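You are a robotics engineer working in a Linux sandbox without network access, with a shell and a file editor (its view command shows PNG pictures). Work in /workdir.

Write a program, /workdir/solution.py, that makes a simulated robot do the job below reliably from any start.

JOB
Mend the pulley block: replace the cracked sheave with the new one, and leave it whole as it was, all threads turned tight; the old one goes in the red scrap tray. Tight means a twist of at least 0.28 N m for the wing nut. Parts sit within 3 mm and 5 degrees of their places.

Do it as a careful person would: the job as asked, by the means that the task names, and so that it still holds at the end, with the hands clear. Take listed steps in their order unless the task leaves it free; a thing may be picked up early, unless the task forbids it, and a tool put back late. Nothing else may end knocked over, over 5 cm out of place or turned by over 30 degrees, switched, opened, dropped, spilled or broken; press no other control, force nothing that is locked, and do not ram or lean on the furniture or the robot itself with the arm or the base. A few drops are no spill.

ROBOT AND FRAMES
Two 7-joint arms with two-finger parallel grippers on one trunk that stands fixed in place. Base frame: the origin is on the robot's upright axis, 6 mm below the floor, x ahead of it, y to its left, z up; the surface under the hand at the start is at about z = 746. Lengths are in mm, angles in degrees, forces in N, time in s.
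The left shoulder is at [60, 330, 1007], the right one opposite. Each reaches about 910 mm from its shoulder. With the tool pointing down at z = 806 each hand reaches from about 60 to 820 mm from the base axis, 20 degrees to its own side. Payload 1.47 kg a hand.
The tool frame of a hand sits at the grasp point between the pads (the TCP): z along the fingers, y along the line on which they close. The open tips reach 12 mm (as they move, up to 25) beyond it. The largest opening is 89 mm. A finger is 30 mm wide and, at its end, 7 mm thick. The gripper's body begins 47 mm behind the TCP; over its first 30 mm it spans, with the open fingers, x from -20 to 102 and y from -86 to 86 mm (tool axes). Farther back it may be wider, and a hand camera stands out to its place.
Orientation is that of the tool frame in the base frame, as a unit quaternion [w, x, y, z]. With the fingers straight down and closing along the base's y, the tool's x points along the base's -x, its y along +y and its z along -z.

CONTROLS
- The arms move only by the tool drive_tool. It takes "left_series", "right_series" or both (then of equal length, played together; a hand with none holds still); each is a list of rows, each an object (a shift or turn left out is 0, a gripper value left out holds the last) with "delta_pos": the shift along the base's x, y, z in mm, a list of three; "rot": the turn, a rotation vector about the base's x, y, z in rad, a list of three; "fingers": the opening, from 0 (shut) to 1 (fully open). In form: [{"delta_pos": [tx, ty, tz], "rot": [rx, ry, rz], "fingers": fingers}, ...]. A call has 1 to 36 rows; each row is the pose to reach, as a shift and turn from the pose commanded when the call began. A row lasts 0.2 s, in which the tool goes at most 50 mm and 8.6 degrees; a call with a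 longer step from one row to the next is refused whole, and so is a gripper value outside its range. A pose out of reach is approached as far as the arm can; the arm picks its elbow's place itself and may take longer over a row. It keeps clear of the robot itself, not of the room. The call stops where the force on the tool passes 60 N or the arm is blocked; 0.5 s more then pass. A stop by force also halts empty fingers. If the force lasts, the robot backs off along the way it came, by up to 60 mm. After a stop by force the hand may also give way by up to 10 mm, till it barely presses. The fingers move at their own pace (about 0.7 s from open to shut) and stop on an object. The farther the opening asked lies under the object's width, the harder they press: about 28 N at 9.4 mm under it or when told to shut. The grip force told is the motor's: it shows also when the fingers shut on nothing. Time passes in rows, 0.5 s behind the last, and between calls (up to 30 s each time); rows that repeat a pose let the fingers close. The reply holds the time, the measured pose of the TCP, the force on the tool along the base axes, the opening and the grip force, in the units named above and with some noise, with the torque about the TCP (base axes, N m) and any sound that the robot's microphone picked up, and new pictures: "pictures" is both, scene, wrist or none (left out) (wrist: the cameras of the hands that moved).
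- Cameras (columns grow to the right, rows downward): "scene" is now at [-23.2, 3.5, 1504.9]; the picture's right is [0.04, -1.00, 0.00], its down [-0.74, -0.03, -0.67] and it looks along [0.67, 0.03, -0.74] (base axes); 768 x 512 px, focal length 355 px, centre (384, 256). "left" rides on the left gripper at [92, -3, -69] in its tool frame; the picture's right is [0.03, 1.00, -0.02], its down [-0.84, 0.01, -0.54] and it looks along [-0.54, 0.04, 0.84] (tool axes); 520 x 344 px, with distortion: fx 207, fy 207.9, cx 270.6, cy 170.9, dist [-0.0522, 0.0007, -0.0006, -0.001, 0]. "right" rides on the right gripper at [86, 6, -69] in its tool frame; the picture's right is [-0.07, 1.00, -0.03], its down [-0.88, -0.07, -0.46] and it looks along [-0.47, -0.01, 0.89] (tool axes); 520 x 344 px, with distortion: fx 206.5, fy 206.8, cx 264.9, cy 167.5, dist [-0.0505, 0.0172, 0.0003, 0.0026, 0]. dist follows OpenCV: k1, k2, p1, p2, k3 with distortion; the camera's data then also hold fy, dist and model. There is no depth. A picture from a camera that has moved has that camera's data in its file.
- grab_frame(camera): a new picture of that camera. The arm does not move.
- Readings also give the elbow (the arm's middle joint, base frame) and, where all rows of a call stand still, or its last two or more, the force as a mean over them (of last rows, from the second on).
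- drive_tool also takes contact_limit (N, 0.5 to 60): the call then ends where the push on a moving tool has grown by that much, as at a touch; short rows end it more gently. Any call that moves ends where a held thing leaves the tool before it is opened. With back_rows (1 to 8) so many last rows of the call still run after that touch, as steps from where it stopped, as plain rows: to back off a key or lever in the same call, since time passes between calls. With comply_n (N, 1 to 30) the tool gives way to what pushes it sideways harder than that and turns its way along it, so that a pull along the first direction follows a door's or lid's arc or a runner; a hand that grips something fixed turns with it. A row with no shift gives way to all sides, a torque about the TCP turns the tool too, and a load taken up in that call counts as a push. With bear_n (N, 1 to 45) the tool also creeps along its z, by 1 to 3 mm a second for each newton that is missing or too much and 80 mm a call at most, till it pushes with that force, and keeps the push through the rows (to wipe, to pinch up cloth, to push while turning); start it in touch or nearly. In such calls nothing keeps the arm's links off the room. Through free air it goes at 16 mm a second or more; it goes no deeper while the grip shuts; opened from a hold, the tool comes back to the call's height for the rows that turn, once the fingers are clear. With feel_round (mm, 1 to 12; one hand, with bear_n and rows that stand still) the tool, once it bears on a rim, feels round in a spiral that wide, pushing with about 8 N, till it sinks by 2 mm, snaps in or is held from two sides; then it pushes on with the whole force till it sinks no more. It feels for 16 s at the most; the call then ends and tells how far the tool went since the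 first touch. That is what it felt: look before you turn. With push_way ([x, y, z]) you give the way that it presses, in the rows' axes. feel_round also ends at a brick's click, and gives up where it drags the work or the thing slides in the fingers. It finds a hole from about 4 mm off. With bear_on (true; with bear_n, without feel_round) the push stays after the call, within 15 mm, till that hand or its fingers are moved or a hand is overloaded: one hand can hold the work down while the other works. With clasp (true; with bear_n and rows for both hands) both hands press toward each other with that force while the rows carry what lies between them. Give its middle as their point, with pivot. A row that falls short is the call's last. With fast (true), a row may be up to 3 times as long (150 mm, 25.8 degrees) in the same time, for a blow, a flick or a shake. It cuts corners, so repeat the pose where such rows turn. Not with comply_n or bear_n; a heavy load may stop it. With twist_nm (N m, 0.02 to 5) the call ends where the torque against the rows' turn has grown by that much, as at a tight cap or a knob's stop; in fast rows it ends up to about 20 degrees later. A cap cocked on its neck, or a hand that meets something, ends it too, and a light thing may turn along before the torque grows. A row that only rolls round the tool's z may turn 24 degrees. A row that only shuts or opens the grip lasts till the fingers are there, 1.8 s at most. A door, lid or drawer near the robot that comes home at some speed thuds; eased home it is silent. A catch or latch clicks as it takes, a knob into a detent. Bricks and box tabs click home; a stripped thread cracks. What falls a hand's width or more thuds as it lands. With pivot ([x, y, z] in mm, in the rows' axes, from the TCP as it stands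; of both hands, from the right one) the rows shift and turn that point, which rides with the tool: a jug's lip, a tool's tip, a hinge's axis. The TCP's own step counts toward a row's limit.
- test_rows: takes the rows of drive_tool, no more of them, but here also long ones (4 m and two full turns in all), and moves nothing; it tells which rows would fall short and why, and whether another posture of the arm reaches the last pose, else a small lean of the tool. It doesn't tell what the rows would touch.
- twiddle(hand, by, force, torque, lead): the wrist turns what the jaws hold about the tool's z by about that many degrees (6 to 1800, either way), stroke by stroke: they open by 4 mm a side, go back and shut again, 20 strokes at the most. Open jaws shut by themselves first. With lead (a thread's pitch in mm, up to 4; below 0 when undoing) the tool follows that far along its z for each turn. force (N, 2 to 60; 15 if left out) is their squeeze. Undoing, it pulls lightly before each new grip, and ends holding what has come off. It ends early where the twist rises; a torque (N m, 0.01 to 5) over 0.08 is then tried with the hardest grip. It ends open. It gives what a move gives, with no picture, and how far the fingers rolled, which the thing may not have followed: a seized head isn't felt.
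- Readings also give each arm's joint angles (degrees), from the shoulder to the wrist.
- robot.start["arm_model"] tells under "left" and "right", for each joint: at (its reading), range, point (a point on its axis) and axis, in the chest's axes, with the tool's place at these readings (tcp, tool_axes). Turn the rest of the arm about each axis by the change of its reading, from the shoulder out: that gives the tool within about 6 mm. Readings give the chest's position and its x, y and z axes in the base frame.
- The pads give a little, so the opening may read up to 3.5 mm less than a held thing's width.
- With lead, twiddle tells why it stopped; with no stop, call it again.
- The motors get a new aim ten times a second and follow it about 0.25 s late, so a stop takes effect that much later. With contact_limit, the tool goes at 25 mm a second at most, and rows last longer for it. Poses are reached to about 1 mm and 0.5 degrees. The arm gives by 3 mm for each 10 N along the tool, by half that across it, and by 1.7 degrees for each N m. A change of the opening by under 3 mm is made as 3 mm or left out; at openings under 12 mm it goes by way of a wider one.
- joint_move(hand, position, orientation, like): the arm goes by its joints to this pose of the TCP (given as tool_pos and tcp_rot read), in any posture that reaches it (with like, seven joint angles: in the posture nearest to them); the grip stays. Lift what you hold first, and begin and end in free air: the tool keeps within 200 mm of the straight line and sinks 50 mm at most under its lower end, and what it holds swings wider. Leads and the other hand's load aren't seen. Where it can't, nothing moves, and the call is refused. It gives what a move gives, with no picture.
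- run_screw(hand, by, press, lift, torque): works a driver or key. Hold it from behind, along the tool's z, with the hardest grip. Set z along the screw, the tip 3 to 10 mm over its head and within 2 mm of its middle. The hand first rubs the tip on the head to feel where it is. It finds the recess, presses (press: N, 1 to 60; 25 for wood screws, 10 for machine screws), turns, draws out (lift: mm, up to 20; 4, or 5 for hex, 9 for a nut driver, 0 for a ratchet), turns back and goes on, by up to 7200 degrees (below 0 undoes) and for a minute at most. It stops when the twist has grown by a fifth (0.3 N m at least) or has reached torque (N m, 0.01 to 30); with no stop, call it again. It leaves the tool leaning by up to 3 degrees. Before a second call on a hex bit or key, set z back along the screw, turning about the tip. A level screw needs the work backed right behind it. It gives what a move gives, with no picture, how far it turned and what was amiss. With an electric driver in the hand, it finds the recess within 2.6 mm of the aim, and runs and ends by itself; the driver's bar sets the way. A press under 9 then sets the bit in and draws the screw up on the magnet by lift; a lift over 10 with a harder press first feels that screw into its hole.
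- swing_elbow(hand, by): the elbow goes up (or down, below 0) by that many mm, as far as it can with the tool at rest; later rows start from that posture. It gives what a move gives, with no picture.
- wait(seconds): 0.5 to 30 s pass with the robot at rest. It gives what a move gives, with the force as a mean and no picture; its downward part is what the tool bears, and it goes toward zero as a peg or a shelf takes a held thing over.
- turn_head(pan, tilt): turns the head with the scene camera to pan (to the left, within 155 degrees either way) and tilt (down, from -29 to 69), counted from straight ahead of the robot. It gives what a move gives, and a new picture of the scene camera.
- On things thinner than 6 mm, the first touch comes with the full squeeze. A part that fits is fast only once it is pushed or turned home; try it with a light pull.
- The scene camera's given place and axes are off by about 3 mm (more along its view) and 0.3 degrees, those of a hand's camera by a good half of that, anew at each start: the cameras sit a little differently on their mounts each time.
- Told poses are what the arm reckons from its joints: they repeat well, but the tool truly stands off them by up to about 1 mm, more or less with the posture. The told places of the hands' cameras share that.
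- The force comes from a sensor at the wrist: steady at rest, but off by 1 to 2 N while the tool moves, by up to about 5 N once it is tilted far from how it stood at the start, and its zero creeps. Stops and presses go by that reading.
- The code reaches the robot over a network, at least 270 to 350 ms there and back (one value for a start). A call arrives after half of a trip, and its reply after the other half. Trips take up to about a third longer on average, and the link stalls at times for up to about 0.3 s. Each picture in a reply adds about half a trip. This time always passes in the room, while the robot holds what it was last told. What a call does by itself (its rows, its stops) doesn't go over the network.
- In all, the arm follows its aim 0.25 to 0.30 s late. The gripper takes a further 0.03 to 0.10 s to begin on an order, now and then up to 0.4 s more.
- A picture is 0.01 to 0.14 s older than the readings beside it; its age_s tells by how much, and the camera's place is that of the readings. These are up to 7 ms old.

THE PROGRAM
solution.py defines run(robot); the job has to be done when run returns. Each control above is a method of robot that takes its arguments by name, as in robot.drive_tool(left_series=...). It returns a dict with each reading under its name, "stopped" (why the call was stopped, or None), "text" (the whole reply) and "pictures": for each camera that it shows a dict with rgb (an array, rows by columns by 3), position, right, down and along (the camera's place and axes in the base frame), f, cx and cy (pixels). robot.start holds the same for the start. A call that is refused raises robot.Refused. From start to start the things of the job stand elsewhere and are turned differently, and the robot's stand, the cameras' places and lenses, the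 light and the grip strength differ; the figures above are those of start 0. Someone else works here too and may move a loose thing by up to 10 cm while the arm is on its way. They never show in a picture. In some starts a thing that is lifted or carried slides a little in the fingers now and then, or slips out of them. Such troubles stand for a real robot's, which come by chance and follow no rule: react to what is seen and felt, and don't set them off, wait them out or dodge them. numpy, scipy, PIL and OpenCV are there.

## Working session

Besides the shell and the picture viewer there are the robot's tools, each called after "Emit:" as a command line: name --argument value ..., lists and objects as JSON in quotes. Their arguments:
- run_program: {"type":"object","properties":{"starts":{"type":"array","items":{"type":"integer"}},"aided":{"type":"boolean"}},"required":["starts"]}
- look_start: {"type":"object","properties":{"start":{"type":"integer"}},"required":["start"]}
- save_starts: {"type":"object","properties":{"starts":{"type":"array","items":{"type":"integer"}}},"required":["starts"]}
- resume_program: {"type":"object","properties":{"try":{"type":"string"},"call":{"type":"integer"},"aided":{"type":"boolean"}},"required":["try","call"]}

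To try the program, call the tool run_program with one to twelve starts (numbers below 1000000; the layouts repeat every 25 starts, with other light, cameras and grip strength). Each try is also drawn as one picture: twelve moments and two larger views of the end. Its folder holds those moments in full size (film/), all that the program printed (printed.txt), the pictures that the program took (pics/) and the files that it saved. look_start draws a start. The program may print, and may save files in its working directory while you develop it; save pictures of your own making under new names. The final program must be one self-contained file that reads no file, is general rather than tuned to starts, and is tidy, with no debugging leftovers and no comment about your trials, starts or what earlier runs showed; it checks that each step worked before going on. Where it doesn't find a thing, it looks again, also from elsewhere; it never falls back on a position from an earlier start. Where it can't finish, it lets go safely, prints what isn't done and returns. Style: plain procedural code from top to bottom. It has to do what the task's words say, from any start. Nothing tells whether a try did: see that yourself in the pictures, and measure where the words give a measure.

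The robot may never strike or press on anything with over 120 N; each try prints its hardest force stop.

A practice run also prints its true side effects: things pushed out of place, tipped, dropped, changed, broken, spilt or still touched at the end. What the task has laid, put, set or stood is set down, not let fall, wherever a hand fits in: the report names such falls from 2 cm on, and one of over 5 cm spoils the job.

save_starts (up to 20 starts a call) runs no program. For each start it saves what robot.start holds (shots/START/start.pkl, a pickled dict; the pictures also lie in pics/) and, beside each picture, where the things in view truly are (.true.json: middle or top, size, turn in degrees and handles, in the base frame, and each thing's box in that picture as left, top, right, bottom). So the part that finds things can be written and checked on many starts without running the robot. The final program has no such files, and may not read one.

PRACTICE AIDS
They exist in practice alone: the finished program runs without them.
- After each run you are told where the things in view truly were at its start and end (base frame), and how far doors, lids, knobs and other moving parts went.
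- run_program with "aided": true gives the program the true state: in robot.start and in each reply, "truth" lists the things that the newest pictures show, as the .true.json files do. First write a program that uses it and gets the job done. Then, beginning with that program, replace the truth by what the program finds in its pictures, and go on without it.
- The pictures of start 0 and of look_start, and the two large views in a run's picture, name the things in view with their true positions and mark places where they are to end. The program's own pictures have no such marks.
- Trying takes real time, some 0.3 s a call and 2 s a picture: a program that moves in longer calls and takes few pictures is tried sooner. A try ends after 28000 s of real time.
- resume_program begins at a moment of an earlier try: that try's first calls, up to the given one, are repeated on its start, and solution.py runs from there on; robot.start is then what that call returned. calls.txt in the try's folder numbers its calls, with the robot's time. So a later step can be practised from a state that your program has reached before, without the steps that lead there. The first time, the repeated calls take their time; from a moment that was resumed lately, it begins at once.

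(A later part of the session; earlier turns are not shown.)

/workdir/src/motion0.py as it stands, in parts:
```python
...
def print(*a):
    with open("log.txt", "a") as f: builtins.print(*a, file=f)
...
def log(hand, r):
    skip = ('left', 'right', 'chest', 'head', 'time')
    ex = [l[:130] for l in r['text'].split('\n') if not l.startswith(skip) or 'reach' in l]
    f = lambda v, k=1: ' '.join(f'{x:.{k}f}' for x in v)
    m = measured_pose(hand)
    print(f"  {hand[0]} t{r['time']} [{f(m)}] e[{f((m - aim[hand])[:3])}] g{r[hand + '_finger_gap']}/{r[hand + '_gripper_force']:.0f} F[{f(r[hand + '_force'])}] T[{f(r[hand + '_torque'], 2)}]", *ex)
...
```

Emit:
run_program --starts '[0,1,6,12,16,22,24,8]' --aided true

```text
start 0: the program ran to its end; ended at 389 s after 180 calls; force stops 0; side effects: none; picture: runs/010_start0/film.png
truly, at the start (base frame, mm): new sheave middle [571.0, -285.0, 754.0], turned 85.0 degrees; middle cheek middle [664.0, 27.0, 804.0], turned -87.0 degrees; sheave middle [664.0, 27.0, 808.0], turned -87.0 degrees; top cheek middle [664.0, 27.0, 825.0], turned -87.0 degrees; wing nut middle [661.0, 84.0, 844.0], turned -87.0 degrees; wing nut middle [666.0, -30.0, 844.0], turned -87.0 degrees; cracked sheave middle [664.0, 27.0, 780.0], turned -87.0 degrees; red scrap tray inside top [667.0, 396.0, 749.0], turned -97.0 degrees
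truly, at the end (base frame, mm): new sheave middle [664.0, 26.0, 780.0], turned 86.0 degrees; middle cheek middle [373.0, 0.0, 760.0], turned -84.0 degrees; sheave middle [490.0, 0.0, 754.0], turned -87.0 degrees; top cheek middle [491.0, 160.0, 753.0], turned -87.0 degrees; wing nut middle [490.0, 299.0, 758.0], turned -87.0 degrees; wing nut middle [365.0, -300.0, 758.0], turned 93.0 degrees; cracked sheave middle [666.0, 397.0, 758.0], turned -87.0 degrees; red scrap tray inside top [667.0, 396.0, 749.0], turned -97.0 degrees; red scrap tray middle [667.0, 396.0, 761.0], turned -97.0 degrees
FAILED lost middle cheek

start 1: the program ran to its end; ended at 305 s after 125 calls; force stops 0; side effects: block split was dropped, not set down; picture: runs/010_start1/film.png
truly, at the start (base frame, mm): new sheave middle [611.0, -74.0, 755.0], turned 33.0 degrees; middle cheek middle [712.0, 80.0, 805.0], turned -81.0 degrees; sheave middle [712.0, 80.0, 809.0], turned -81.0 degrees; top cheek middle [712.0, 80.0, 826.0], turned -81.0 degrees; wing nut middle [703.0, 137.0, 845.0], turned -81.0 degrees; wing nut middle [721.0, 24.0, 845.0], turned -81.0 degrees; cracked sheave middle [712.0, 80.0, 781.0], turned -81.0 degrees; red scrap tray inside top [676.0, 379.0, 751.0], turned -55.0 degrees
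truly, at the end (base frame, mm): new sheave middle [611.0, -74.0, 755.0], turned 33.0 degrees; middle cheek middle [491.0, -161.0, 761.0], turned -81.0 degrees; sheave middle [490.0, 0.0, 755.0], turned -80.0 degrees; top cheek middle [490.0, 160.0, 754.0], turned -81.0 degrees; wing nut middle [364.0, 300.0, 759.0], turned 99.0 degrees; wing nut middle [493.0, 298.0, 759.0], turned 99.0 degrees; cracked sheave middle [555.0, -185.0, 755.0], turned -85.0 degrees; red scrap tray inside top [676.0, 379.0, 751.0], turned -55.0 degrees
FAILED bad grip cracked sheave

start 6: the program ran to its end; ended at 188 s after 49 calls; force stops 0; side effects: none; picture: runs/010_start6/film.png
truly, at the start (base frame, mm): new sheave middle [707.0, -281.0, 742.0], turned -81.0 degrees; middle cheek middle [711.0, -89.0, 792.0], turned -98.0 degrees; sheave middle [711.0, -89.0, 796.0], turned -98.0 degrees; top cheek middle [711.0, -89.0, 813.0], turned -98.0 degrees; wing nut middle [719.0, -33.0, 832.0], turned -98.0 degrees; wing nut middle [704.0, -146.0, 832.0], turned -98.0 degrees; cracked sheave middle [711.0, -89.0, 768.0], turned -98.0 degrees; red scrap tray inside top [716.0, 218.0, 738.0], turned -87.0 degrees; hook cheek middle [716.0, -51.0, 789.0], turned -98.0 degrees
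truly, at the end (base frame, mm): new sheave middle [707.0, -281.0, 742.0], turned -81.0 degrees; middle cheek middle [712.0, -89.0, 792.0], turned -98.0 degrees; sheave middle [712.0, -89.0, 796.0], turned -98.0 degrees; top cheek middle [712.0, -89.0, 813.0], turned -98.0 degrees; wing nut middle [582.0, -168.0, 743.0], turned 119.0 degrees; wing nut middle [491.0, -299.0, 746.0], turned 82.0 degrees; cracked sheave middle [712.0, -89.0, 768.0], turned -98.0 degrees; red scrap tray inside top [716.0, 218.0, 738.0], turned -87.0 degrees
FAILED lost wing nut

start 12: the program ran to its end; ended at 667 s after 290 calls; force stops 0; side effects: none; picture: runs/010_start12/film.png
truly, at the start (base frame, mm): new sheave middle [641.0, -318.0, 757.0], turned 176.0 degrees; middle cheek middle [681.0, 26.0, 807.0], turned -86.0 degrees; sheave middle [681.0, 26.0, 811.0], turned -86.0 degrees; top cheek middle [681.0, 26.0, 828.0], turned -86.0 degrees; wing nut middle [677.0, 83.0, 847.0], turned -86.0 degrees; wing nut middle [685.0, -31.0, 847.0], turned -86.0 degrees; cracked sheave middle [681.0, 26.0, 783.0], turned -86.0 degrees; red scrap tray inside top [858.0, 265.0, 753.0], turned -105.0 degrees; hook cheek middle [678.0, 64.0, 804.0], turned -86.0 degrees
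truly, at the end (base frame, mm): middle cheek middle [681.0, 26.0, 807.0], turned -87.0 degrees; sheave middle [680.0, 27.0, 811.0], turned -87.0 degrees; top cheek middle [681.0, 27.0, 828.0], turned -87.0 degrees; wing nut middle [678.0, 84.0, 847.0], turned 64.0 degrees; wing nut middle [684.0, -30.0, 847.0], turned -115.0 degrees; cracked sheave middle [857.0, 265.0, 761.0], turned -87.0 degrees; red scrap tray inside top [858.0, 265.0, 753.0], turned -105.0 degrees

start 16: the program ran to its end; ended at 303 s after 129 calls; force stops 0; side effects: none; picture: runs/010_start16/film.png
truly, at the start (base frame, mm): new sheave middle [568.0, -270.0, 747.0], turned 105.0 degrees; middle cheek middle [718.0, -184.0, 797.0], turned -104.0 degrees; sheave middle [718.0, -184.0, 801.0], turned -104.0 degrees; top cheek middle [718.0, -184.0, 818.0], turned -104.0 degrees; wing nut middle [732.0, -128.0, 837.0], turned -104.0 degrees; wing nut middle [704.0, -239.0, 837.0], turned -104.0 degrees; cracked sheave middle [718.0, -184.0, 773.0], turned -104.0 degrees; red scrap tray inside top [756.0, 113.0, 743.0], turned -119.0 degrees; red scrap tray middle [756.0, 113.0, 754.0], turned -119.0 degrees
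truly, at the end (base frame, mm): new sheave middle [568.0, -270.0, 747.0], turned 105.0 degrees; middle cheek middle [490.0, 162.0, 753.0], turned -104.0 degrees; sheave middle [366.0, 2.0, 747.0], turned -104.0 degrees; top cheek middle [490.0, 1.0, 746.0], turned -104.0 degrees; wing nut middle [491.0, -159.0, 751.0], turned 76.0 degrees; wing nut middle [366.0, -299.0, 751.0], turned -104.0 degrees; cracked sheave middle [531.0, 308.0, 747.0], turned -109.0 degrees; red scrap tray inside top [756.0, 113.0, 743.0], turned -119.0 degrees
FAILED lost cracked sheave

start 22: the program ran to its end; ended at 300 s after 124 calls; force stops 0; side effects: block split was dropped, not set down; picture: runs/010_start22/film.png
truly, at the start (base frame, mm): new sheave middle [551.0, -121.0, 744.0], turned 102.0 degrees; middle cheek middle [635.0, 67.0, 794.0], turned -90.0 degrees; sheave middle [635.0, 67.0, 798.0], turned -90.0 degrees; top cheek middle [635.0, 67.0, 815.0], turned -90.0 degrees; wing nut middle [635.0, 124.0, 834.0], turned -90.0 degrees; wing nut middle [635.0, 10.0, 834.0], turned -90.0 degrees; cracked sheave middle [635.0, 67.0, 770.0], turned -90.0 degrees; red scrap tray inside top [840.0, 287.0, 740.0], turned -100.0 degrees; hook cheek middle [635.0, 106.0, 791.0], turned -90.0 degrees
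truly, at the end (base frame, mm): new sheave middle [551.0, -122.0, 744.0], turned 102.0 degrees; middle cheek middle [367.0, 0.0, 750.0], turned -90.0 degrees; sheave middle [491.0, 0.0, 744.0], turned -90.0 degrees; top cheek middle [490.0, 160.0, 743.0], turned -90.0 degrees; wing nut middle [366.0, 301.0, 748.0], turned 90.0 degrees; wing nut middle [492.0, 300.0, 748.0], turned 90.0 degrees; cracked sheave middle [591.0, -86.0, 744.0], turned 94.0 degrees; red scrap tray inside top [840.0, 287.0, 740.0], turned -100.0 degrees
FAILED bad grip cracked sheave

start 24: the program ran to its end; ended at 335 s after 143 calls; force stops 0; side effects: none; picture: runs/010_start24/film.png
truly, at the start (base frame, mm): new sheave middle [604.0, -65.0, 739.0], turned 66.0 degrees; middle cheek middle [735.0, -125.0, 789.0], turned -83.0 degrees; sheave middle [735.0, -125.0, 793.0], turned -83.0 degrees; top cheek middle [735.0, -125.0, 810.0], turned -83.0 degrees; wing nut middle [728.0, -69.0, 829.0], turned -83.0 degrees; wing nut middle [741.0, -182.0, 829.0], turned -83.0 degrees; cracked sheave middle [735.0, -125.0, 765.0], turned -83.0 degrees; red scrap tray inside top [703.0, 179.0, 735.0], turned -38.0 degrees; red scrap tray middle [703.0, 179.0, 746.0], turned -38.0 degrees
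truly, at the end (base frame, mm): new sheave middle [604.0, -65.0, 739.0], turned 66.0 degrees; middle cheek middle [490.0, 161.0, 745.0], turned -83.0 degrees; sheave middle [491.0, 1.0, 739.0], turned -83.0 degrees; top cheek middle [491.0, -160.0, 738.0], turned -83.0 degrees; wing nut middle [366.0, -299.0, 743.0], turned 97.0 degrees; wing nut middle [491.0, -301.0, 743.0], turned -83.0 degrees; cracked sheave middle [703.0, 179.0, 743.0], turned -82.0 degrees; red scrap tray inside top [703.0, 179.0, 735.0], turned -38.0 degrees
FAILED bad grip new sheave

start 8: the program ran to its end; ended at 172 s after 48 calls; force stops 0; side effects: block body was pushed out of place; picture: runs/010_start8/film.png
truly, at the start (base frame, mm): new sheave middle [759.0, -238.0, 744.0], turned 20.0 degrees; middle cheek middle [690.0, -109.0, 794.0], turned -94.0 degrees; sheave middle [690.0, -109.0, 798.0], turned -94.0 degrees; top cheek middle [690.0, -109.0, 815.0], turned -94.0 degrees; wing nut middle [694.0, -52.0, 834.0], turned -94.0 degrees; wing nut middle [685.0, -165.0, 834.0], turned -94.0 degrees; cracked sheave middle [690.0, -109.0, 770.0], turned -94.0 degrees; red scrap tray inside top [767.0, 153.0, 740.0], turned -104.0 degrees; hook cheek middle [693.0, -70.0, 791.0], turned -94.0 degrees
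truly, at the end (base frame, mm): new sheave middle [759.0, -238.0, 744.0], turned 20.0 degrees; middle cheek middle [591.0, -119.0, 792.0], turned 20.0 degrees; sheave middle [591.0, -119.0, 796.0], turned 20.0 degrees; top cheek middle [589.0, -122.0, 813.0], turned 20.0 degrees; wing nut middle [534.0, -144.0, 831.0], turned 121.0 degrees; wing nut middle [491.0, -301.0, 748.0], turned 86.0 degrees; cracked sheave middle [593.0, -115.0, 769.0], turned 20.0 degrees; red scrap tray inside top [767.0, 153.0, 740.0], turned -104.0 degrees
FAILED lost wing nut
```

```bash
cd /workdir; for d in runs/010*; do echo $d $(stat -c %y $d/scene.pkl $d/log.txt | cut -c12-19); grep -E "^[A-Z]" $d/log.txt | cut -c1-120 | tr '\n' ';'; echo; done
```

```text
runs/010_start0 03:45:33 03:52:32
OFF after 13;OFF after 12;MOVED cracked sheave [ 490. -160.  746.] (array([ 464., -234.,  746.]), -88.0);FEEL;FAILED lost middle cheek;
runs/010_start1 03:45:44 03:51:49
OFF after 13;OFF after 13;MOVED cracked sheave [ 490. -300.  747.] (array([ 555., -185.,  747.]), -85.0);FAILED bad grip cracked sheave;
runs/010_start12 03:45:32 03:57:41
OFF after 12;OFF after 13;CORRECT;FEEL;CORRECT;TIGHT in 13;TIGHT in 13;DONE;
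runs/010_start16 03:45:47 03:51:46
OFF after 12;OFF after 13;MOVED cracked sheave [490. 300. 739.] (array([590., 195., 739.]), -103.0);FAILED lost cracked sheave;
runs/010_start22 03:45:44 03:51:35
OFF after 13;OFF after 13;MOVED cracked sheave [ 490. -300.  736.] (array([591., -86., 736.]), 94.0);FAILED bad grip cracked sheave;
runs/010_start24 03:45:45 03:51:59
OFF after 12;OFF after 13;MOVED cracked sheave [490. 300. 731.] (array([548., 204., 731.]), -82.0);FAILED bad grip new sheave;
runs/010_start6 03:45:32 03:49:57
OFF after 13;OFF after 13;FAILED lost wing nut;
runs/010_start8 03:45:31 03:49:46
OFF after 13;OFF after 11;FAILED lost wing nut;
```

```bash
cd /workdir; for s in 0 6 8; do echo == $s; grep -v "^\[" runs/010_start$s/log.txt | tail -14 | head -12 | cut -c1-175; done
```

```text
== 0
  l t370.1 [663.5 27.1 796.4 93.0 0.1 0.1] e[0.1 0.0 3.3] g63.6/0 F[0.0 -0.2 -0.1] T[0.03 -0.01 0.00]
  l t371.4 [663.4 27.1 874.6 93.1 0.1 0.1] e[-0.3 0.1 -0.5] g63.6/0 F[0.1 0.1 -0.4] T[-0.02 0.02 0.00]
52 seated new sheave [664.  26. 772.] 86.0 tilt 0 in hand [  1.3  -0.7 102.6]
  l t374.9 [364.9 0.3 814.2 93.0 0.1 0.1] e[-0.1 0.3 -0.5] g88.4/0 F[-0.2 0.1 -0.3] T[-0.03 -0.02 0.00]
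53 hover middle cheek [365.   0. 746.] -87.0 tilt 0 in hand [ 0.4 -0.2 68.2]
  l t377.1 [364.7 -0.1 794.8 93.0 0.1 0.1] e[-0.3 -0.1 0.1] g75.6/0 F[0.0 0.0 -0.1] T[0.01 0.01 -0.01]
  l t379.0 [365.1 0.5 769.1 93.0 0.2 0.1] e[0.1 0.5 -0.6] g75.6/0 F[-0.1 -0.1 -0.1] T[0.01 -0.01 0.00]
54 around middle cheek [365.   0. 746.] -87.0 tilt 0 in hand [ 0.6  0.1 23.1]
  l t381.5 [365.1 0.4 769.5 93.1 0.1 0.1] e[0.1 0.4 -0.2] g58.0/28 F[0.1 0.0 -0.1] T[-0.04 0.00 0.01]
55 gripped middle cheek [365.   0. 746.] -87.0 tilt 0 in hand [ 0.4  0.1 23.5]
  l t383.8 [365.4 -0.4 799.5 93.0 0.0 0.0] e[0.0 0.0 0.0] g0.0/21 F[0.2 -0.2 0.0] T[0.01 0.03 -0.01] stopped in row 3 (left hand): the held thing left the tool; the commanded 
56 lifted middle cheek [373.   0. 746.] -84.0 tilt 0 in hand [-0.  -7.6 53.5]
== 6
  r t148.3 [718.7 -32.2 864.1 -97.9 1.1 -1.9] e[-0.3 0.8 0.1] g7.6/0 F[-0.3 0.2 -0.1] T[0.00 0.04 -0.02]
  r t154.1 [718.3 -32.7 865.1 -97.7 1.0 -2.0] e[-0.7 0.3 0.5] g7.1/1 F[-1.1 1.2 0.4] T[0.04 0.09 -0.02]
  r t159.9 [718.5 -32.2 865.6 -97.7 1.0 -2.0] e[-0.5 0.8 0.4] g8.4/1 F[-1.6 0.1 0.8] T[-0.01 0.08 -0.02]
  r t165.8 [718.2 -33.1 865.3 -97.9 0.8 -2.0] e[-0.8 -0.1 -2.1] g4.1/26 F[0.3 -1.6 -2.4] T[0.02 0.13 0.03]
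  r t171.9 [718.4 -33.5 866.2 -97.7 1.1 -1.9] e[-0.6 -0.5 -1.8] g4.1/26 F[0.2 -2.8 -2.2] T[0.00 0.09 0.00]
  r t178.0 [718.6 -31.9 869.3 -97.7 1.1 -2.3] e[-0.4 1.1 0.7] g4.1/25 F[-0.7 -1.0 0.8] T[0.04 0.04 0.00]
  r t179.3 [718.5 -32.7 870.2 -97.9 1.0 -2.2] e[-0.5 0.3 -0.4] g4.1/26 F[0.1 -0.2 -0.4] T[0.03 0.00 0.00]
OFF after 13
  r t180.6 [718.5 -32.1 877.8 -97.9 1.0 -2.2] e[-0.5 0.9 -0.8] g4.1/26 F[0.3 -0.4 -0.2] T[0.06 0.03 0.00]
6 lifted wing nut [719. -31. 840.] 82.0 tilt 3 in hand [ 0.3 -1.  37.8]
  r t183.2 [575.9 -140.5 879.4 -98.0 1.1 -2.4] e[0.0 0.0 0.0] g0.0/23 F[0.3 -0.2 0.2] T[0.03 0.02 0.00] stopped in row 5 (right hand): the held thing left the tool; the comman
7 carried wing nut [ 582. -168.  731.] 119.0 tilt 90 in hand [-30.1   4.2 148. ]
== 8
  r t134.0 [693.1 -51.9 864.9 -93.9 -0.1 -0.2] e[-0.9 0.1 0.1] g4.0/5 F[0.8 0.5 -0.2] T[-0.01 0.04 0.01]
  r t139.6 [693.2 -52.0 865.8 -93.8 -0.0 -0.2] e[-0.8 0.0 0.4] g7.9/1 F[-1.1 0.4 0.1] T[0.03 0.11 -0.03]
  r t145.2 [693.1 -52.0 866.3 -93.9 -0.2 -0.2] e[-0.9 0.0 0.3] g8.2/0 F[0.2 0.2 -0.2] T[-0.03 0.07 -0.02]
  r t150.8 [692.8 -52.0 866.6 -94.0 -0.2 0.0] e[-1.2 0.0 -0.0] g8.2/1 F[-0.6 0.4 -0.4] T[-0.02 0.08 -0.02]
  r t157.5 [692.6 -52.8 867.1 -94.1 -0.2 -0.2] e[-1.4 -0.8 -0.1] g7.6/0 F[-0.5 0.9 0.5] T[0.05 0.06 -0.01]
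  r t163.3 [692.9 -51.4 868.6 -93.4 0.1 0.1] e[-1.1 0.6 -0.8] g4.0/26 F[-0.2 3.4 1.0] T[-0.05 0.05 -0.02]
  r t164.5 [692.9 -51.5 868.8 -93.4 0.1 0.1] e[-1.1 0.5 -2.6] g4.0/26 F[0.9 3.5 -1.5] T[0.04 0.05 -0.02]
OFF after 11
  r t165.5 [693.7 -53.2 876.6 -93.8 0.5 0.1] e[-0.3 -1.2 -2.8] g4.0/26 F[0.3 0.3 -5.5] T[0.23 0.04 0.00]
6 lifted wing nut [694. -54. 837.] 86.0 tilt 1 in hand [-1.1  0.5 39.6]
  r t168.0 [477.6 -215.4 878.7 -93.8 -0.0 -0.2] e[0.0 0.0 0.0] g0.0/23 F[0.1 -0.2 -0.5] T[0.01 0.02 0.00] stopped in row 7 (right hand): the held thing left the tool; the comm
7 carried wing nut [ 534. -144.  819.] 121.0 tilt 10 in hand [75.  51.4 59.9]
```

```bash
cd /workdir && for s in 1 16 24; do echo == $s; grep -v "^\[" runs/010_start$s/log.txt | grep -E "cracked|new sh|reach|FAILED" | cut -c1-210 | head -14; done
```

```text
== 1
27 hover cracked sheave [712.  81. 773.] -80.0 tilt 0 in hand [ 0.4 -0.5 98.4]
28 around cracked sheave [712.  81. 773.] -80.0 tilt 0 in hand [-0.4 -0.2 24.7]
29 gripped cracked sheave [712.  81. 773.] -80.0 tilt 0 in hand [-0.4 -0.2 24.7]
30 lifted cracked sheave [712.  81. 852.] -80.0 tilt 0 in hand [-0.1 -0.  24.5]
  l t272.3 [555.5 -185.0 876.1 99.1 -0.1 -0.1] e[65.5 115.0 92.0] g50.5/28 F[0.0 -0.3 -0.4] T[0.04 0.01 -0.01] left hand out of reach, approached as far as the arm can: row 8 (row 8: the arm is stretched; short
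31 carried cracked sheave [ 556. -185.  852.] -80.0 tilt 0 in hand [ 0.  -0.5 24.1]
  l t277.5 [554.9 -184.0 881.8 99.2 0.0 -0.2] e[64.9 116.0 68.7] g63.5/0 F[-0.3 0.3 -0.1] T[-0.05 -0.03 -0.01] left hand out of reach, approached as far as the arm can: row 1 (row 1: the arm is stretched; short
32 parked cracked sheave [ 555. -185.  747.] -85.0 tilt 0 in hand [  1.    0.4 134.8]
33 hover cracked sheave [ 555. -185.  747.] -85.0 tilt 0 in hand [  0.6   2.2 136.9]
MOVED cracked sheave [ 490. -300.  747.] (array([ 555., -185.,  747.]), -85.0)
34 hover cracked sheave [ 555. -185.  747.] -85.0 tilt 0 in hand [-73.4 109.6 139. ]
35 around cracked sheave [ 555. -185.  747.] -85.0 tilt 0 in hand [-74.6 110.2  93.9]
36 gripped cracked sheave [ 555. -185.  747.] -85.0 tilt 0 in hand [-74.6 110.2  94.1]
FAILED bad grip cracked sheave
== 16
27 hover cracked sheave [ 719. -183.  765.] -104.0 tilt 0 in hand [ 2.3  1.7 99.4]
28 around cracked sheave [ 719. -183.  765.] -104.0 tilt 0 in hand [ 1.4  0.9 25.2]
29 gripped cracked sheave [ 719. -183.  765.] -104.0 tilt 0 in hand [ 1.3  0.9 25.2]
30 lifted cracked sheave [ 718. -183.  843.] -104.0 tilt 0 in hand [ 1.   0.5 24.4]
  r t263.3 [530.4 207.1 867.5 -103.6 -0.3 0.2] e[40.4 -92.9 91.4] g50.0/28 F[-0.4 -0.2 -0.3] T[0.02 -0.03 -0.03] right hand out of reach, approached as far as the arm can: row 10 (row 10: the arm is stretched; 
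31 carried cracked sheave [531. 208. 843.] -104.0 tilt 0 in hand [ 1.2  0.4 24.5]
  r t269.0 [530.0 206.2 875.8 -103.8 -0.2 0.1] e[40.0 -93.8 70.7] g63.5/0 F[-0.1 -0.3 0.2] T[0.04 -0.03 -0.01] right hand out of reach, approached as far as the arm can: row 1 (row 1: the arm is stretched; shor
32 parked cracked sheave [590. 195. 739.] -103.0 tilt 180 in hand [  4.   61.1 136.7]
33 hover cracked sheave [590. 195. 739.] -103.0 tilt 180 in hand [123.6  70.2  75.4]
MOVED cracked sheave [490. 300. 739.] (array([590., 195., 739.]), -103.0)
34 hover cracked sheave [590. 195. 739.] -103.0 tilt 180 in hand [-2.6 -0.1 70. ]
35 around cracked sheave [590. 195. 739.] -103.0 tilt 180 in hand [-0.5  0.4 25.8]
36 gripped cracked sheave [590. 195. 739.] -103.0 tilt 180 in hand [-0.6  0.3 26.2]
37 lifted cracked sheave [590. 195. 859.] -103.0 tilt 180 in hand [-0.4  0.2 25.6]
== 24
27 hover cracked sheave [ 735. -124.  757.] -83.0 tilt 0 in hand [ 0.8  0.  98.7]
28 around cracked sheave [ 735. -124.  757.] -83.0 tilt 0 in hand [ 1.4  0.8 24.9]
29 gripped cracked sheave [ 735. -124.  757.] -83.0 tilt 0 in hand [ 1.5  0.6 25.3]
30 lifted cracked sheave [ 735. -125.  835.] -83.0 tilt 0 in hand [ 0.8  0.4 25.2]
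  r t273.7 [550.0 193.0 859.4 -82.9 -0.1 0.1] e[60.0 -107.0 91.3] g50.1/28 F[0.3 0.0 -0.5] T[0.00 0.06 0.00] right hand out of reach, approached as far as the arm can: row 9 (row 9: the arm is stretched; short 
31 carried cracked sheave [550. 194. 834.] -83.0 tilt 0 in hand [ 1.   0.2 25.4]
  r t278.8 [548.6 191.9 868.0 -82.9 0.1 0.2] e[58.6 -108.1 70.9] g63.6/0 F[0.4 -0.1 -0.2] T[0.02 0.08 0.01] right hand out of reach, approached as far as the arm can: row 1 (row 1: the arm is stretched; short b
32 parked cracked sheave [548. 204. 731.] -82.0 tilt 0 in hand [ 11.9   1.5 137. ]
33 hover cracked sheave [548. 204. 731.] -82.0 tilt 0 in hand [78.3 79.3 70.6]
MOVED cracked sheave [490. 300. 731.] (array([548., 204., 731.]), -82.0)
34 hover cracked sheave [548. 204. 731.] -82.0 tilt 0 in hand [ 1.1 -0.6 69.9]
35 around cracked sheave [548. 204. 731.] -82.0 tilt 0 in hand [ 0.5 -0.6 24.7]
36 gripped cracked sheave [548. 204. 731.] -82.0 tilt 0 in hand [ 0.5 -0.4 24.8]
37 lifted cracked sheave [548. 204. 851.] -82.0 tilt 0 in hand [ 0.2 -0.5 25. ]
```

```bash
cd /workdir && echo ==16; grep -v "^\[" runs/010_start16/log.txt | tail -7 | head -5| cut -c1-170; echo ==24; grep -v "^\[" runs/010_start24/log.txt | tail -12 | head -10 | cut -c1-230; echo ==12; grep -E "^[0-9]+ (gripped|lifted|carried|over|down|seated|tight)|^[A-Z]" runs/010_start12/log.txt | sed 's/  */ /g; s/\. / /g; s/in hand//' | cut -d' ' -f2- | tail -32; grep -B3 -A7 "TIGHT" runs/010_start12/log.txt | cut -c1-120
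```

```text
==16
  l t291.0 [589.4 195.3 884.6 162.9 -0.6 -2.2] e[-0.6 0.3 -0.1] g50.8/28 F[-0.1 0.4 -0.6] T[-0.05 -0.03 0.00]
37 lifted cracked sheave [590. 195. 859.] -103.0 tilt 180 in hand [-0.4  0.2 25.6]
  l t293.7 [519.2 330.1 839.2 163.0 -0.9 -2.1] e[0.0 0.0 0.0] g0.0/19 F[-0.2 0.2 -0.1] T[-0.01 -0.03 0.01] heard: thud stopped in row 6 (left hand): the held thing left t
  l t296.8 [755.7 113.5 780.4 163.0 -0.8 -2.1] e[-0.3 0.5 0.2] g0.0/20 F[0.2 1.0 0.4] T[-0.13 0.04 0.00]
38 carried cracked sheave [531. 308. 739.] -109.0 tilt 180 in hand [-273.2 -120.3   30.6]
==24
39 parked cracked sheave [703. 179. 735.] -82.0 tilt 0 in hand [ 1.3 -1.2 67.8]
  l t315.5 [520.6 329.4 876.2 166.7 -0.1 -0.1] e[0.6 -0.6 0.1] g63.6/0 F[-0.2 0.0 -0.1] T[-0.01 -0.02 0.01]
  l t318.6 [339.9 479.4 999.8 90.1 0.0 0.0] e[-0.1 -0.6 -0.2] g63.6/0 F[-0.1 0.3 0.1] T[-0.02 -0.01 0.00]
  r t323.7 [663.5 -173.2 873.3 -83.0 0.0 -0.3] e[59.5 -108.2 72.2] g88.5/0 F[0.2 -0.2 -0.2] T[0.03 0.05 0.01]
40 hover new sheave [604. -65. 731.] 66.0 tilt 0 in hand [114.7 -46.7 142. ]
  r t325.4 [663.3 -172.9 853.1 -83.0 0.0 -0.3] e[59.3 -107.9 72.0] g67.5/0 F[0.0 -0.1 -0.2] T[0.02 0.02 0.00]
  r t327.3 [663.4 -173.0 827.7 -83.0 0.0 -0.3] e[59.4 -108.0 71.6] g67.5/0 F[0.1 0.0 0.1] T[-0.01 0.04 0.00]
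41 around new sheave [604. -65. 731.] 66.0 tilt 0 in hand [114.4 -46.4  96.4]
  r t329.5 [663.3 -173.2 827.7 -83.0 0.0 -0.3] e[59.3 -108.2 71.6] g0.0/22 F[0.0 0.0 0.1] T[-0.01 0.02 0.00]
42 gripped new sheave [604. -65. 731.] 66.0 tilt 0 in hand [114.6 -46.3  96.4]
==12
FEEL
down new sheave [682 27 775.] 177.0 tilt 0  [ 0.4 -0 24.6]
seated new sheave [682 27 775.] 177.0 tilt 0  [ 1.5 1.7 102.8]
gripped middle cheek [365 0 749.] -86.0 tilt 0  [ 0.4 -0.1 23.5]
lifted middle cheek [365 -1 779.] -86.0 tilt 0  [ 0.9 0.3 23.5]
over middle cheek [681 26 853.] -86.0 tilt 0  [-0.4 -0.3 23.7]
down middle cheek [681 25 793.] -86.0 tilt 0  [ 0.7 0.2 23.4]
seated middle cheek [681 25 793.] -86.0 tilt 0  [ 1.6 0.8 83.9]
gripped sheave [490 1 749.] -86.0 tilt 0  [-0.6 -0 24.8]
lifted sheave [489 2 780.] -86.0 tilt 0  [-1.4 0.4 24.4]
over sheave [681 28 853.] -86.0 tilt 0  [-2.2 -0 25.1]
CORRECT
down sheave [681 26 803.] -86.0 tilt 0  [-1.6 -0 24.7]
seated sheave [681 26 803.] -86.0 tilt 0  [-1 -0.7 74.4]
gripped top cheek [489 160 749.] -86.0 tilt 0  [ 0.3 0.9 24 ]
lifted top cheek [489 160 779.] -86.0 tilt 0  [ 0.6 0.6 24.5]
over top cheek [681 26 853.] -86.0 tilt 0  [ 0.7 0.1 23.3]
down top cheek [681 26 821.] -86.0 tilt 0  [ 0.4 0.3 23.7]
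seated top cheek [681 26 821.] -86.0 tilt 0  [ 0.1 0.1 56.2]
gripped wing nut [ 490 -302 749.] -87.0 tilt 1  [-1.8 0 38.9]
lifted wing nut [ 490 -302 780.] -87.0 tilt 0  [-2.1 0.5 38.2]
over wing nut [685 -33 868.] -86.0 tilt 1  [-2.1 -0.3 39.2]
down wing nut [685 -32 843.] -86.0 tilt 0  [-2.3 0 38.2]
in 13
tight wing nut [684 -31 835.] -115.0 tilt 0  [ 0.4 0.6 39.4]
gripped wing nut [490 300 749.] 94.0 tilt 0  [-1.1 -0.4 38.5]
lifted wing nut [489 300 779.] 94.0 tilt 0  [-0.8 -0.5 38.7]
over wing nut [677 83 869.] 94.0 tilt 0  [-0.7 0.2 38.1]
down wing nut [677 83 843.] 94.0 tilt 0  [-0.5 -0.2 37.8]
in 13
tight wing nut [678 84 835.] 64.0 tilt 0  [ 0.5 -0.4 40 ]
DONE
  r t538.1 [684.5 -31.4 874.7 -266.3 0.1 0.5] e[-0.5 -0.4 0.7] g8.5/1 F[0.8 -0.8 0.2] T[0.06 0.11 0.03]
  r t542.1 [684.1 -31.1 874.3 -85.9 -0.3 -0.5] e[-0.9 -0.1 0.3] g7.6/1 F[-0.5 -0.9 0.1] T[0.08 0.11 0.02]
  r t544.0 [683.4 -30.8 874.0 -107.2 -0.2 -0.1] e[0.0 0.0 0.0] g5.9/6 F[-0.1 0.0 0.3] T[0.01 0.10 0.16] stopped in row 5
TIGHT in 13
  r t545.2 [683.2 -30.9 874.4 -119.0 -0.3 -0.2] e[-0.2 -0.1 0.4] g10.1/12 F[0.7 -0.5 0.0] T[0.06 0.10 0.32]
  r t546.5 [683.2 -30.8 874.4 -124.5 -0.3 -0.2] e[-0.2 0.0 0.4] g9.2/15 F[0.6 -0.4 0.2] T[0.09 0.13 0.47]
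79 tight wing nut [684. -31. 835.] -115.0 tilt 0 in hand [ 0.4  0.6 39.4]
  r t548.4 [683.6 -31.3 873.9 -125.6 -0.3 -0.2] e[0.2 -0.5 -0.1] g52.4/0 F[0.6 -0.3 0.1] T[0.04 0.11 0.00]
  r t549.6 [683.9 -30.9 904.7 -125.6 -0.3 -0.2] e[0.5 -0.1 0.7] g52.4/0 F[1.3 -0.3 0.8] T[0.05 0.20 0.00]
  r t553.4 [339.7 -480.7 1000.2 -90.2 0.2 -0.3] e[-0.3 -0.7 0.2] g52.4/0 F[0.8 -0.3 0.0] T[0.06 0.12 0.01]
  l t560.4 [489.8 300.6 833.3 273.5 0.3 -0.2] e[-0.2 0.6 0.3] g88.7/0 F[0.5 0.4 0.3] T[-0.06 0.06 0.01]
--
  l t649.1 [677.0 83.4 873.7 93.9 -0.2 -0.0] e[0.0 0.4 -0.3] g8.8/1 F[0.4 0.4 -0.2] T[-0.09 0.07 0.03]
  l t653.4 [677.0 83.6 873.8 273.9 0.1 -0.2] e[0.0 0.6 -0.2] g7.9/1 F[0.3 0.2 -0.5] T[-0.07 0.06 0.02]
  l t655.3 [677.3 83.4 873.7 252.0 0.1 -0.3] e[0.0 0.0 0.0] g16.0/0 F[0.2 0.3 -0.1] T[-0.04 0.02 0.02] stopped in row 5 
TIGHT in 13
  l t657.1 [677.6 83.0 874.8 240.3 -0.0 -0.4] e[0.3 -0.4 1.1] g6.8/2 F[2.4 0.0 1.3] T[-0.13 -0.03 0.05]
  l t658.9 [677.6 83.3 875.0 228.5 0.1 -0.6] e[0.3 -0.1 1.3] g12.1/18 F[3.0 -0.4 1.5] T[-0.07 -0.06 0.50]
86 tight wing nut [678.  84. 835.] 64.0 tilt 0 in hand [ 0.5 -0.4 40. ]
  l t660.8 [676.8 83.3 873.6 227.4 0.2 -0.4] e[-0.5 -0.1 -0.1] g53.3/0 F[0.1 0.2 0.0] T[-0.02 0.01 0.01]
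  l t662.0 [677.6 83.3 904.6 227.4 0.0 -0.1] e[0.3 -0.1 0.9] g53.3/0 F[0.6 0.3 0.5] T[-0.05 0.08 0.01]
  l t666.7 [339.5 480.2 999.6 89.5 -0.2 0.0] e[-0.5 0.2 -0.4] g53.3/0 F[-0.1 0.6 -0.5] T[-0.08 -0.02 0.01]
DONE
```

```bash
cd /workdir && python3 -c "
import re,glob
for d in sorted(glob.glob('runs/010*')):
    out=[]
    for l in open(d+'/log.txt'):
        m=re.match(r'\d+ (gripped|lifted|carried|over|down) (\w+).* tilt (\d+) in hand \[(.*)\]',l)
        if m: out.append(f\"{m[2][:3] if m[1] in('gripped',) or (m[2]=='wing' and m[1]=='lifted') else ''}({','.join(str(round(float(x))) for x in m[4].split())}|{m[3]})\")
    print(d[9:],' '.join(out))
"; ls runs/010_start12/*.pkl | xargs -n1 basename | tr '\n' ' '
```

```text
start0 win(0,0,38|0) (0,0,39|0) win(0,0,40|0) (0,0,40|0) top(0,0,25|0) (0,0,24|0) (0,0,25|0) she(0,0,25|0) (0,0,26|0) (0,1,26|0) mid(0,0,24|0) (0,0,24|0) (1,0,24|0) cra(0,0,25|0) (0,0,26|0) (0,0,26|0) cra(0,-1,25|0) (0,0,25|0) (1,0,25|0) new(0,0,25|0) (1,0,26|0) (0,1,25|0) new(1,0,25|0) (2,0,25|0) (2,1,24|0) (1,0,24|0) mid(0,0,24|0) (0,-8,54|0)
start1 win(0,-1,38|6) (0,-1,38|6) win(1,0,38|0) (0,0,38|0) top(-1,0,25|0) (0,0,24|0) (0,0,24|0) she(-1,0,25|0) (0,0,25|0) (-2,0,25|0) mid(0,0,24|0) (0,0,24|0) (0,-1,23|0) cra(0,0,25|0) (0,0,24|0) (0,0,24|0) cra(-75,110,94|0)
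start12 win(-2,1,37|0) (-2,0,38|0) win(0,0,38|0) (0,-1,38|0) top(-1,0,24|0) (-2,0,24|0) (-2,0,25|0) she(-1,0,26|0) (0,0,26|0) (0,1,26|0) mid(-1,0,24|0) (-1,0,24|0) (0,0,23|0) cra(0,1,25|0) (0,0,25|0) (-1,0,26|0) cra(-11,0,29|0) (-11,0,28|0) (-12,0,29|0) new(0,2,26|0) (0,2,26|0) (0,1,26|0) new(1,0,25|0) (2,0,24|0) (0,0,25|0) (0,0,25|0) mid(0,0,24|0) (1,0,24|0) (0,0,24|0) (1,0,23|0) she(-1,0,25|0) (-1,0,24|0) (-2,0,25|0) (-2,0,25|0) top(0,1,24|0) (1,1,24|0) (1,0,23|0) (0,0,24|0) win(-2,0,39|1) win(-2,0,38|0) (-2,0,39|1) (-2,0,38|0) win(-1,0,38|0) win(-1,0,39|0) (-1,0,38|0) (0,0,38|0)
start16 win(1,0,39|0) (0,1,38|0) win(0,1,38|1) (0,1,38|0) top(1,0,25|0) (1,0,24|0) (1,0,24|0) she(1,1,26|0) (1,0,26|0) (1,0,25|0) mid(2,0,23|0) (2,0,23|0) (2,1,23|0) cra(1,1,25|0) (1,0,24|0) (1,0,24|0) cra(-1,0,26|180) (0,0,26|180) (-273,-120,31|180)
start22 win(-1,1,38|0) (1,1,37|0) win(-1,1,38|0) (0,1,38|0) top(-1,0,25|0) (0,-1,25|0) (-2,0,26|0) she(0,-1,25|0) (0,0,26|0) (0,-1,25|0) mid(1,-1,24|0) (1,-1,24|0) (0,-2,24|0) cra(0,-1,25|0) (0,-1,24|0) (0,-1,26|0) cra(-110,258,76|180)
start24 win(-1,1,39|0) (-1,0,38|0) win(1,0,39|1) (1,1,39|1) top(1,0,24|0) (0,0,24|0) (0,0,24|0) she(1,1,26|0) (2,1,24|0) (1,1,26|0) mid(1,0,24|0) (2,1,24|0) (2,1,24|0) cra(2,1,25|0) (1,0,25|0) (1,0,25|0) cra(0,0,25|0) (0,0,25|0) (1,0,24|0) new(115,-46,96|0)
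start6 win(1,0,37|0) (1,-1,38|0) win(0,-1,38|3) (-30,4,148|90)
start8 win(-1,1,39|1) (-1,0,40|0) win(-1,0,40|1) (75,51,60|10)
01_wing_onstud.pkl 02_wing_lifted.pkl 03_wing_carried.pkl 04_wing_parked.pkl 05_wing_onstud.pkl 06_wing_lifted.pkl 07_wing_carried.pkl 08_wing_parked.pkl 09_top_hover.pkl 10_top_around.pkl 11_top_gripped.pkl 12_top_lifted.pkl 13_top_carried.pkl 14_top_parked.pkl 15_sheave_hover.pkl 16_sheave_around.pkl 17_sheave_gripped.pkl 18_sheave_lifted.pkl 19_sheave_carried.pkl 20_sheave_parked.pkl 21_middle_hover.pkl 22_middle_around.pkl 23_middle_gripped.pkl 24_middle_lifted.pkl 25_middle_carried.pkl 26_middle_parked.pkl 27_cracked_hover.pkl 28_cracked_around.pkl 29_cracked_gripped.pkl 30_cracked_lifted.pkl 31_cracked_carried.pkl 32_cracked_parked.pkl 33_cracked_hover.pkl 34_cracked_around.pkl 35_cracked_gripped.pkl 36_cracked_lifted.pkl 37_cracked_carried.pkl 38_cracked_parked.pkl 39_new_hover.pkl 40_new_around.pkl 41_new_gripped.pkl 42_new_lifted.pkl 43_new_carried.pkl 44_new_parked.pkl 45_new_hover.pkl 46_new_around.pkl 47_new_gripped.pkl 48_new_lifted.pkl 49_new_over.pkl 50_new_down.pkl 51_new_seated.pkl 52_middle_hover.pkl 53_middle_around.pkl 54_middle_gripped.pkl 55_middle_lifted.pkl 56_middle_over.pkl 57_middle_down.pkl 58_middle_seated.pkl 59_sheave_hover.pkl 60_sheave_around.pkl 61_sheave_gripped.pkl 62_sheave_lifted.pkl 63_sheave_over.pkl 64_sheave_down.pkl 65_sheave_seated.pkl 66_top_hover.pkl 67_top_around.pkl 68_top_gripped.pkl 69_top_lifted.pkl 70_top_over.pkl 71_top_down.pkl 72_top_seated.pkl 73_wing_hover.pkl 74_wing_around.pkl 75_wing_gripped.pkl 76_wing_lifted.pkl 77_wing_over.pkl 78_wing_down.pkl 79_wing_tight.pkl 80_wing_hover.pkl 81_wing_around.pkl 82_wing_gripped.pkl 83_wing_lifted.pkl 84_wing_over.pkl 85_wing_down.pkl 86_wing_tight.pkl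 scene.pkl scene2.pkl 
```

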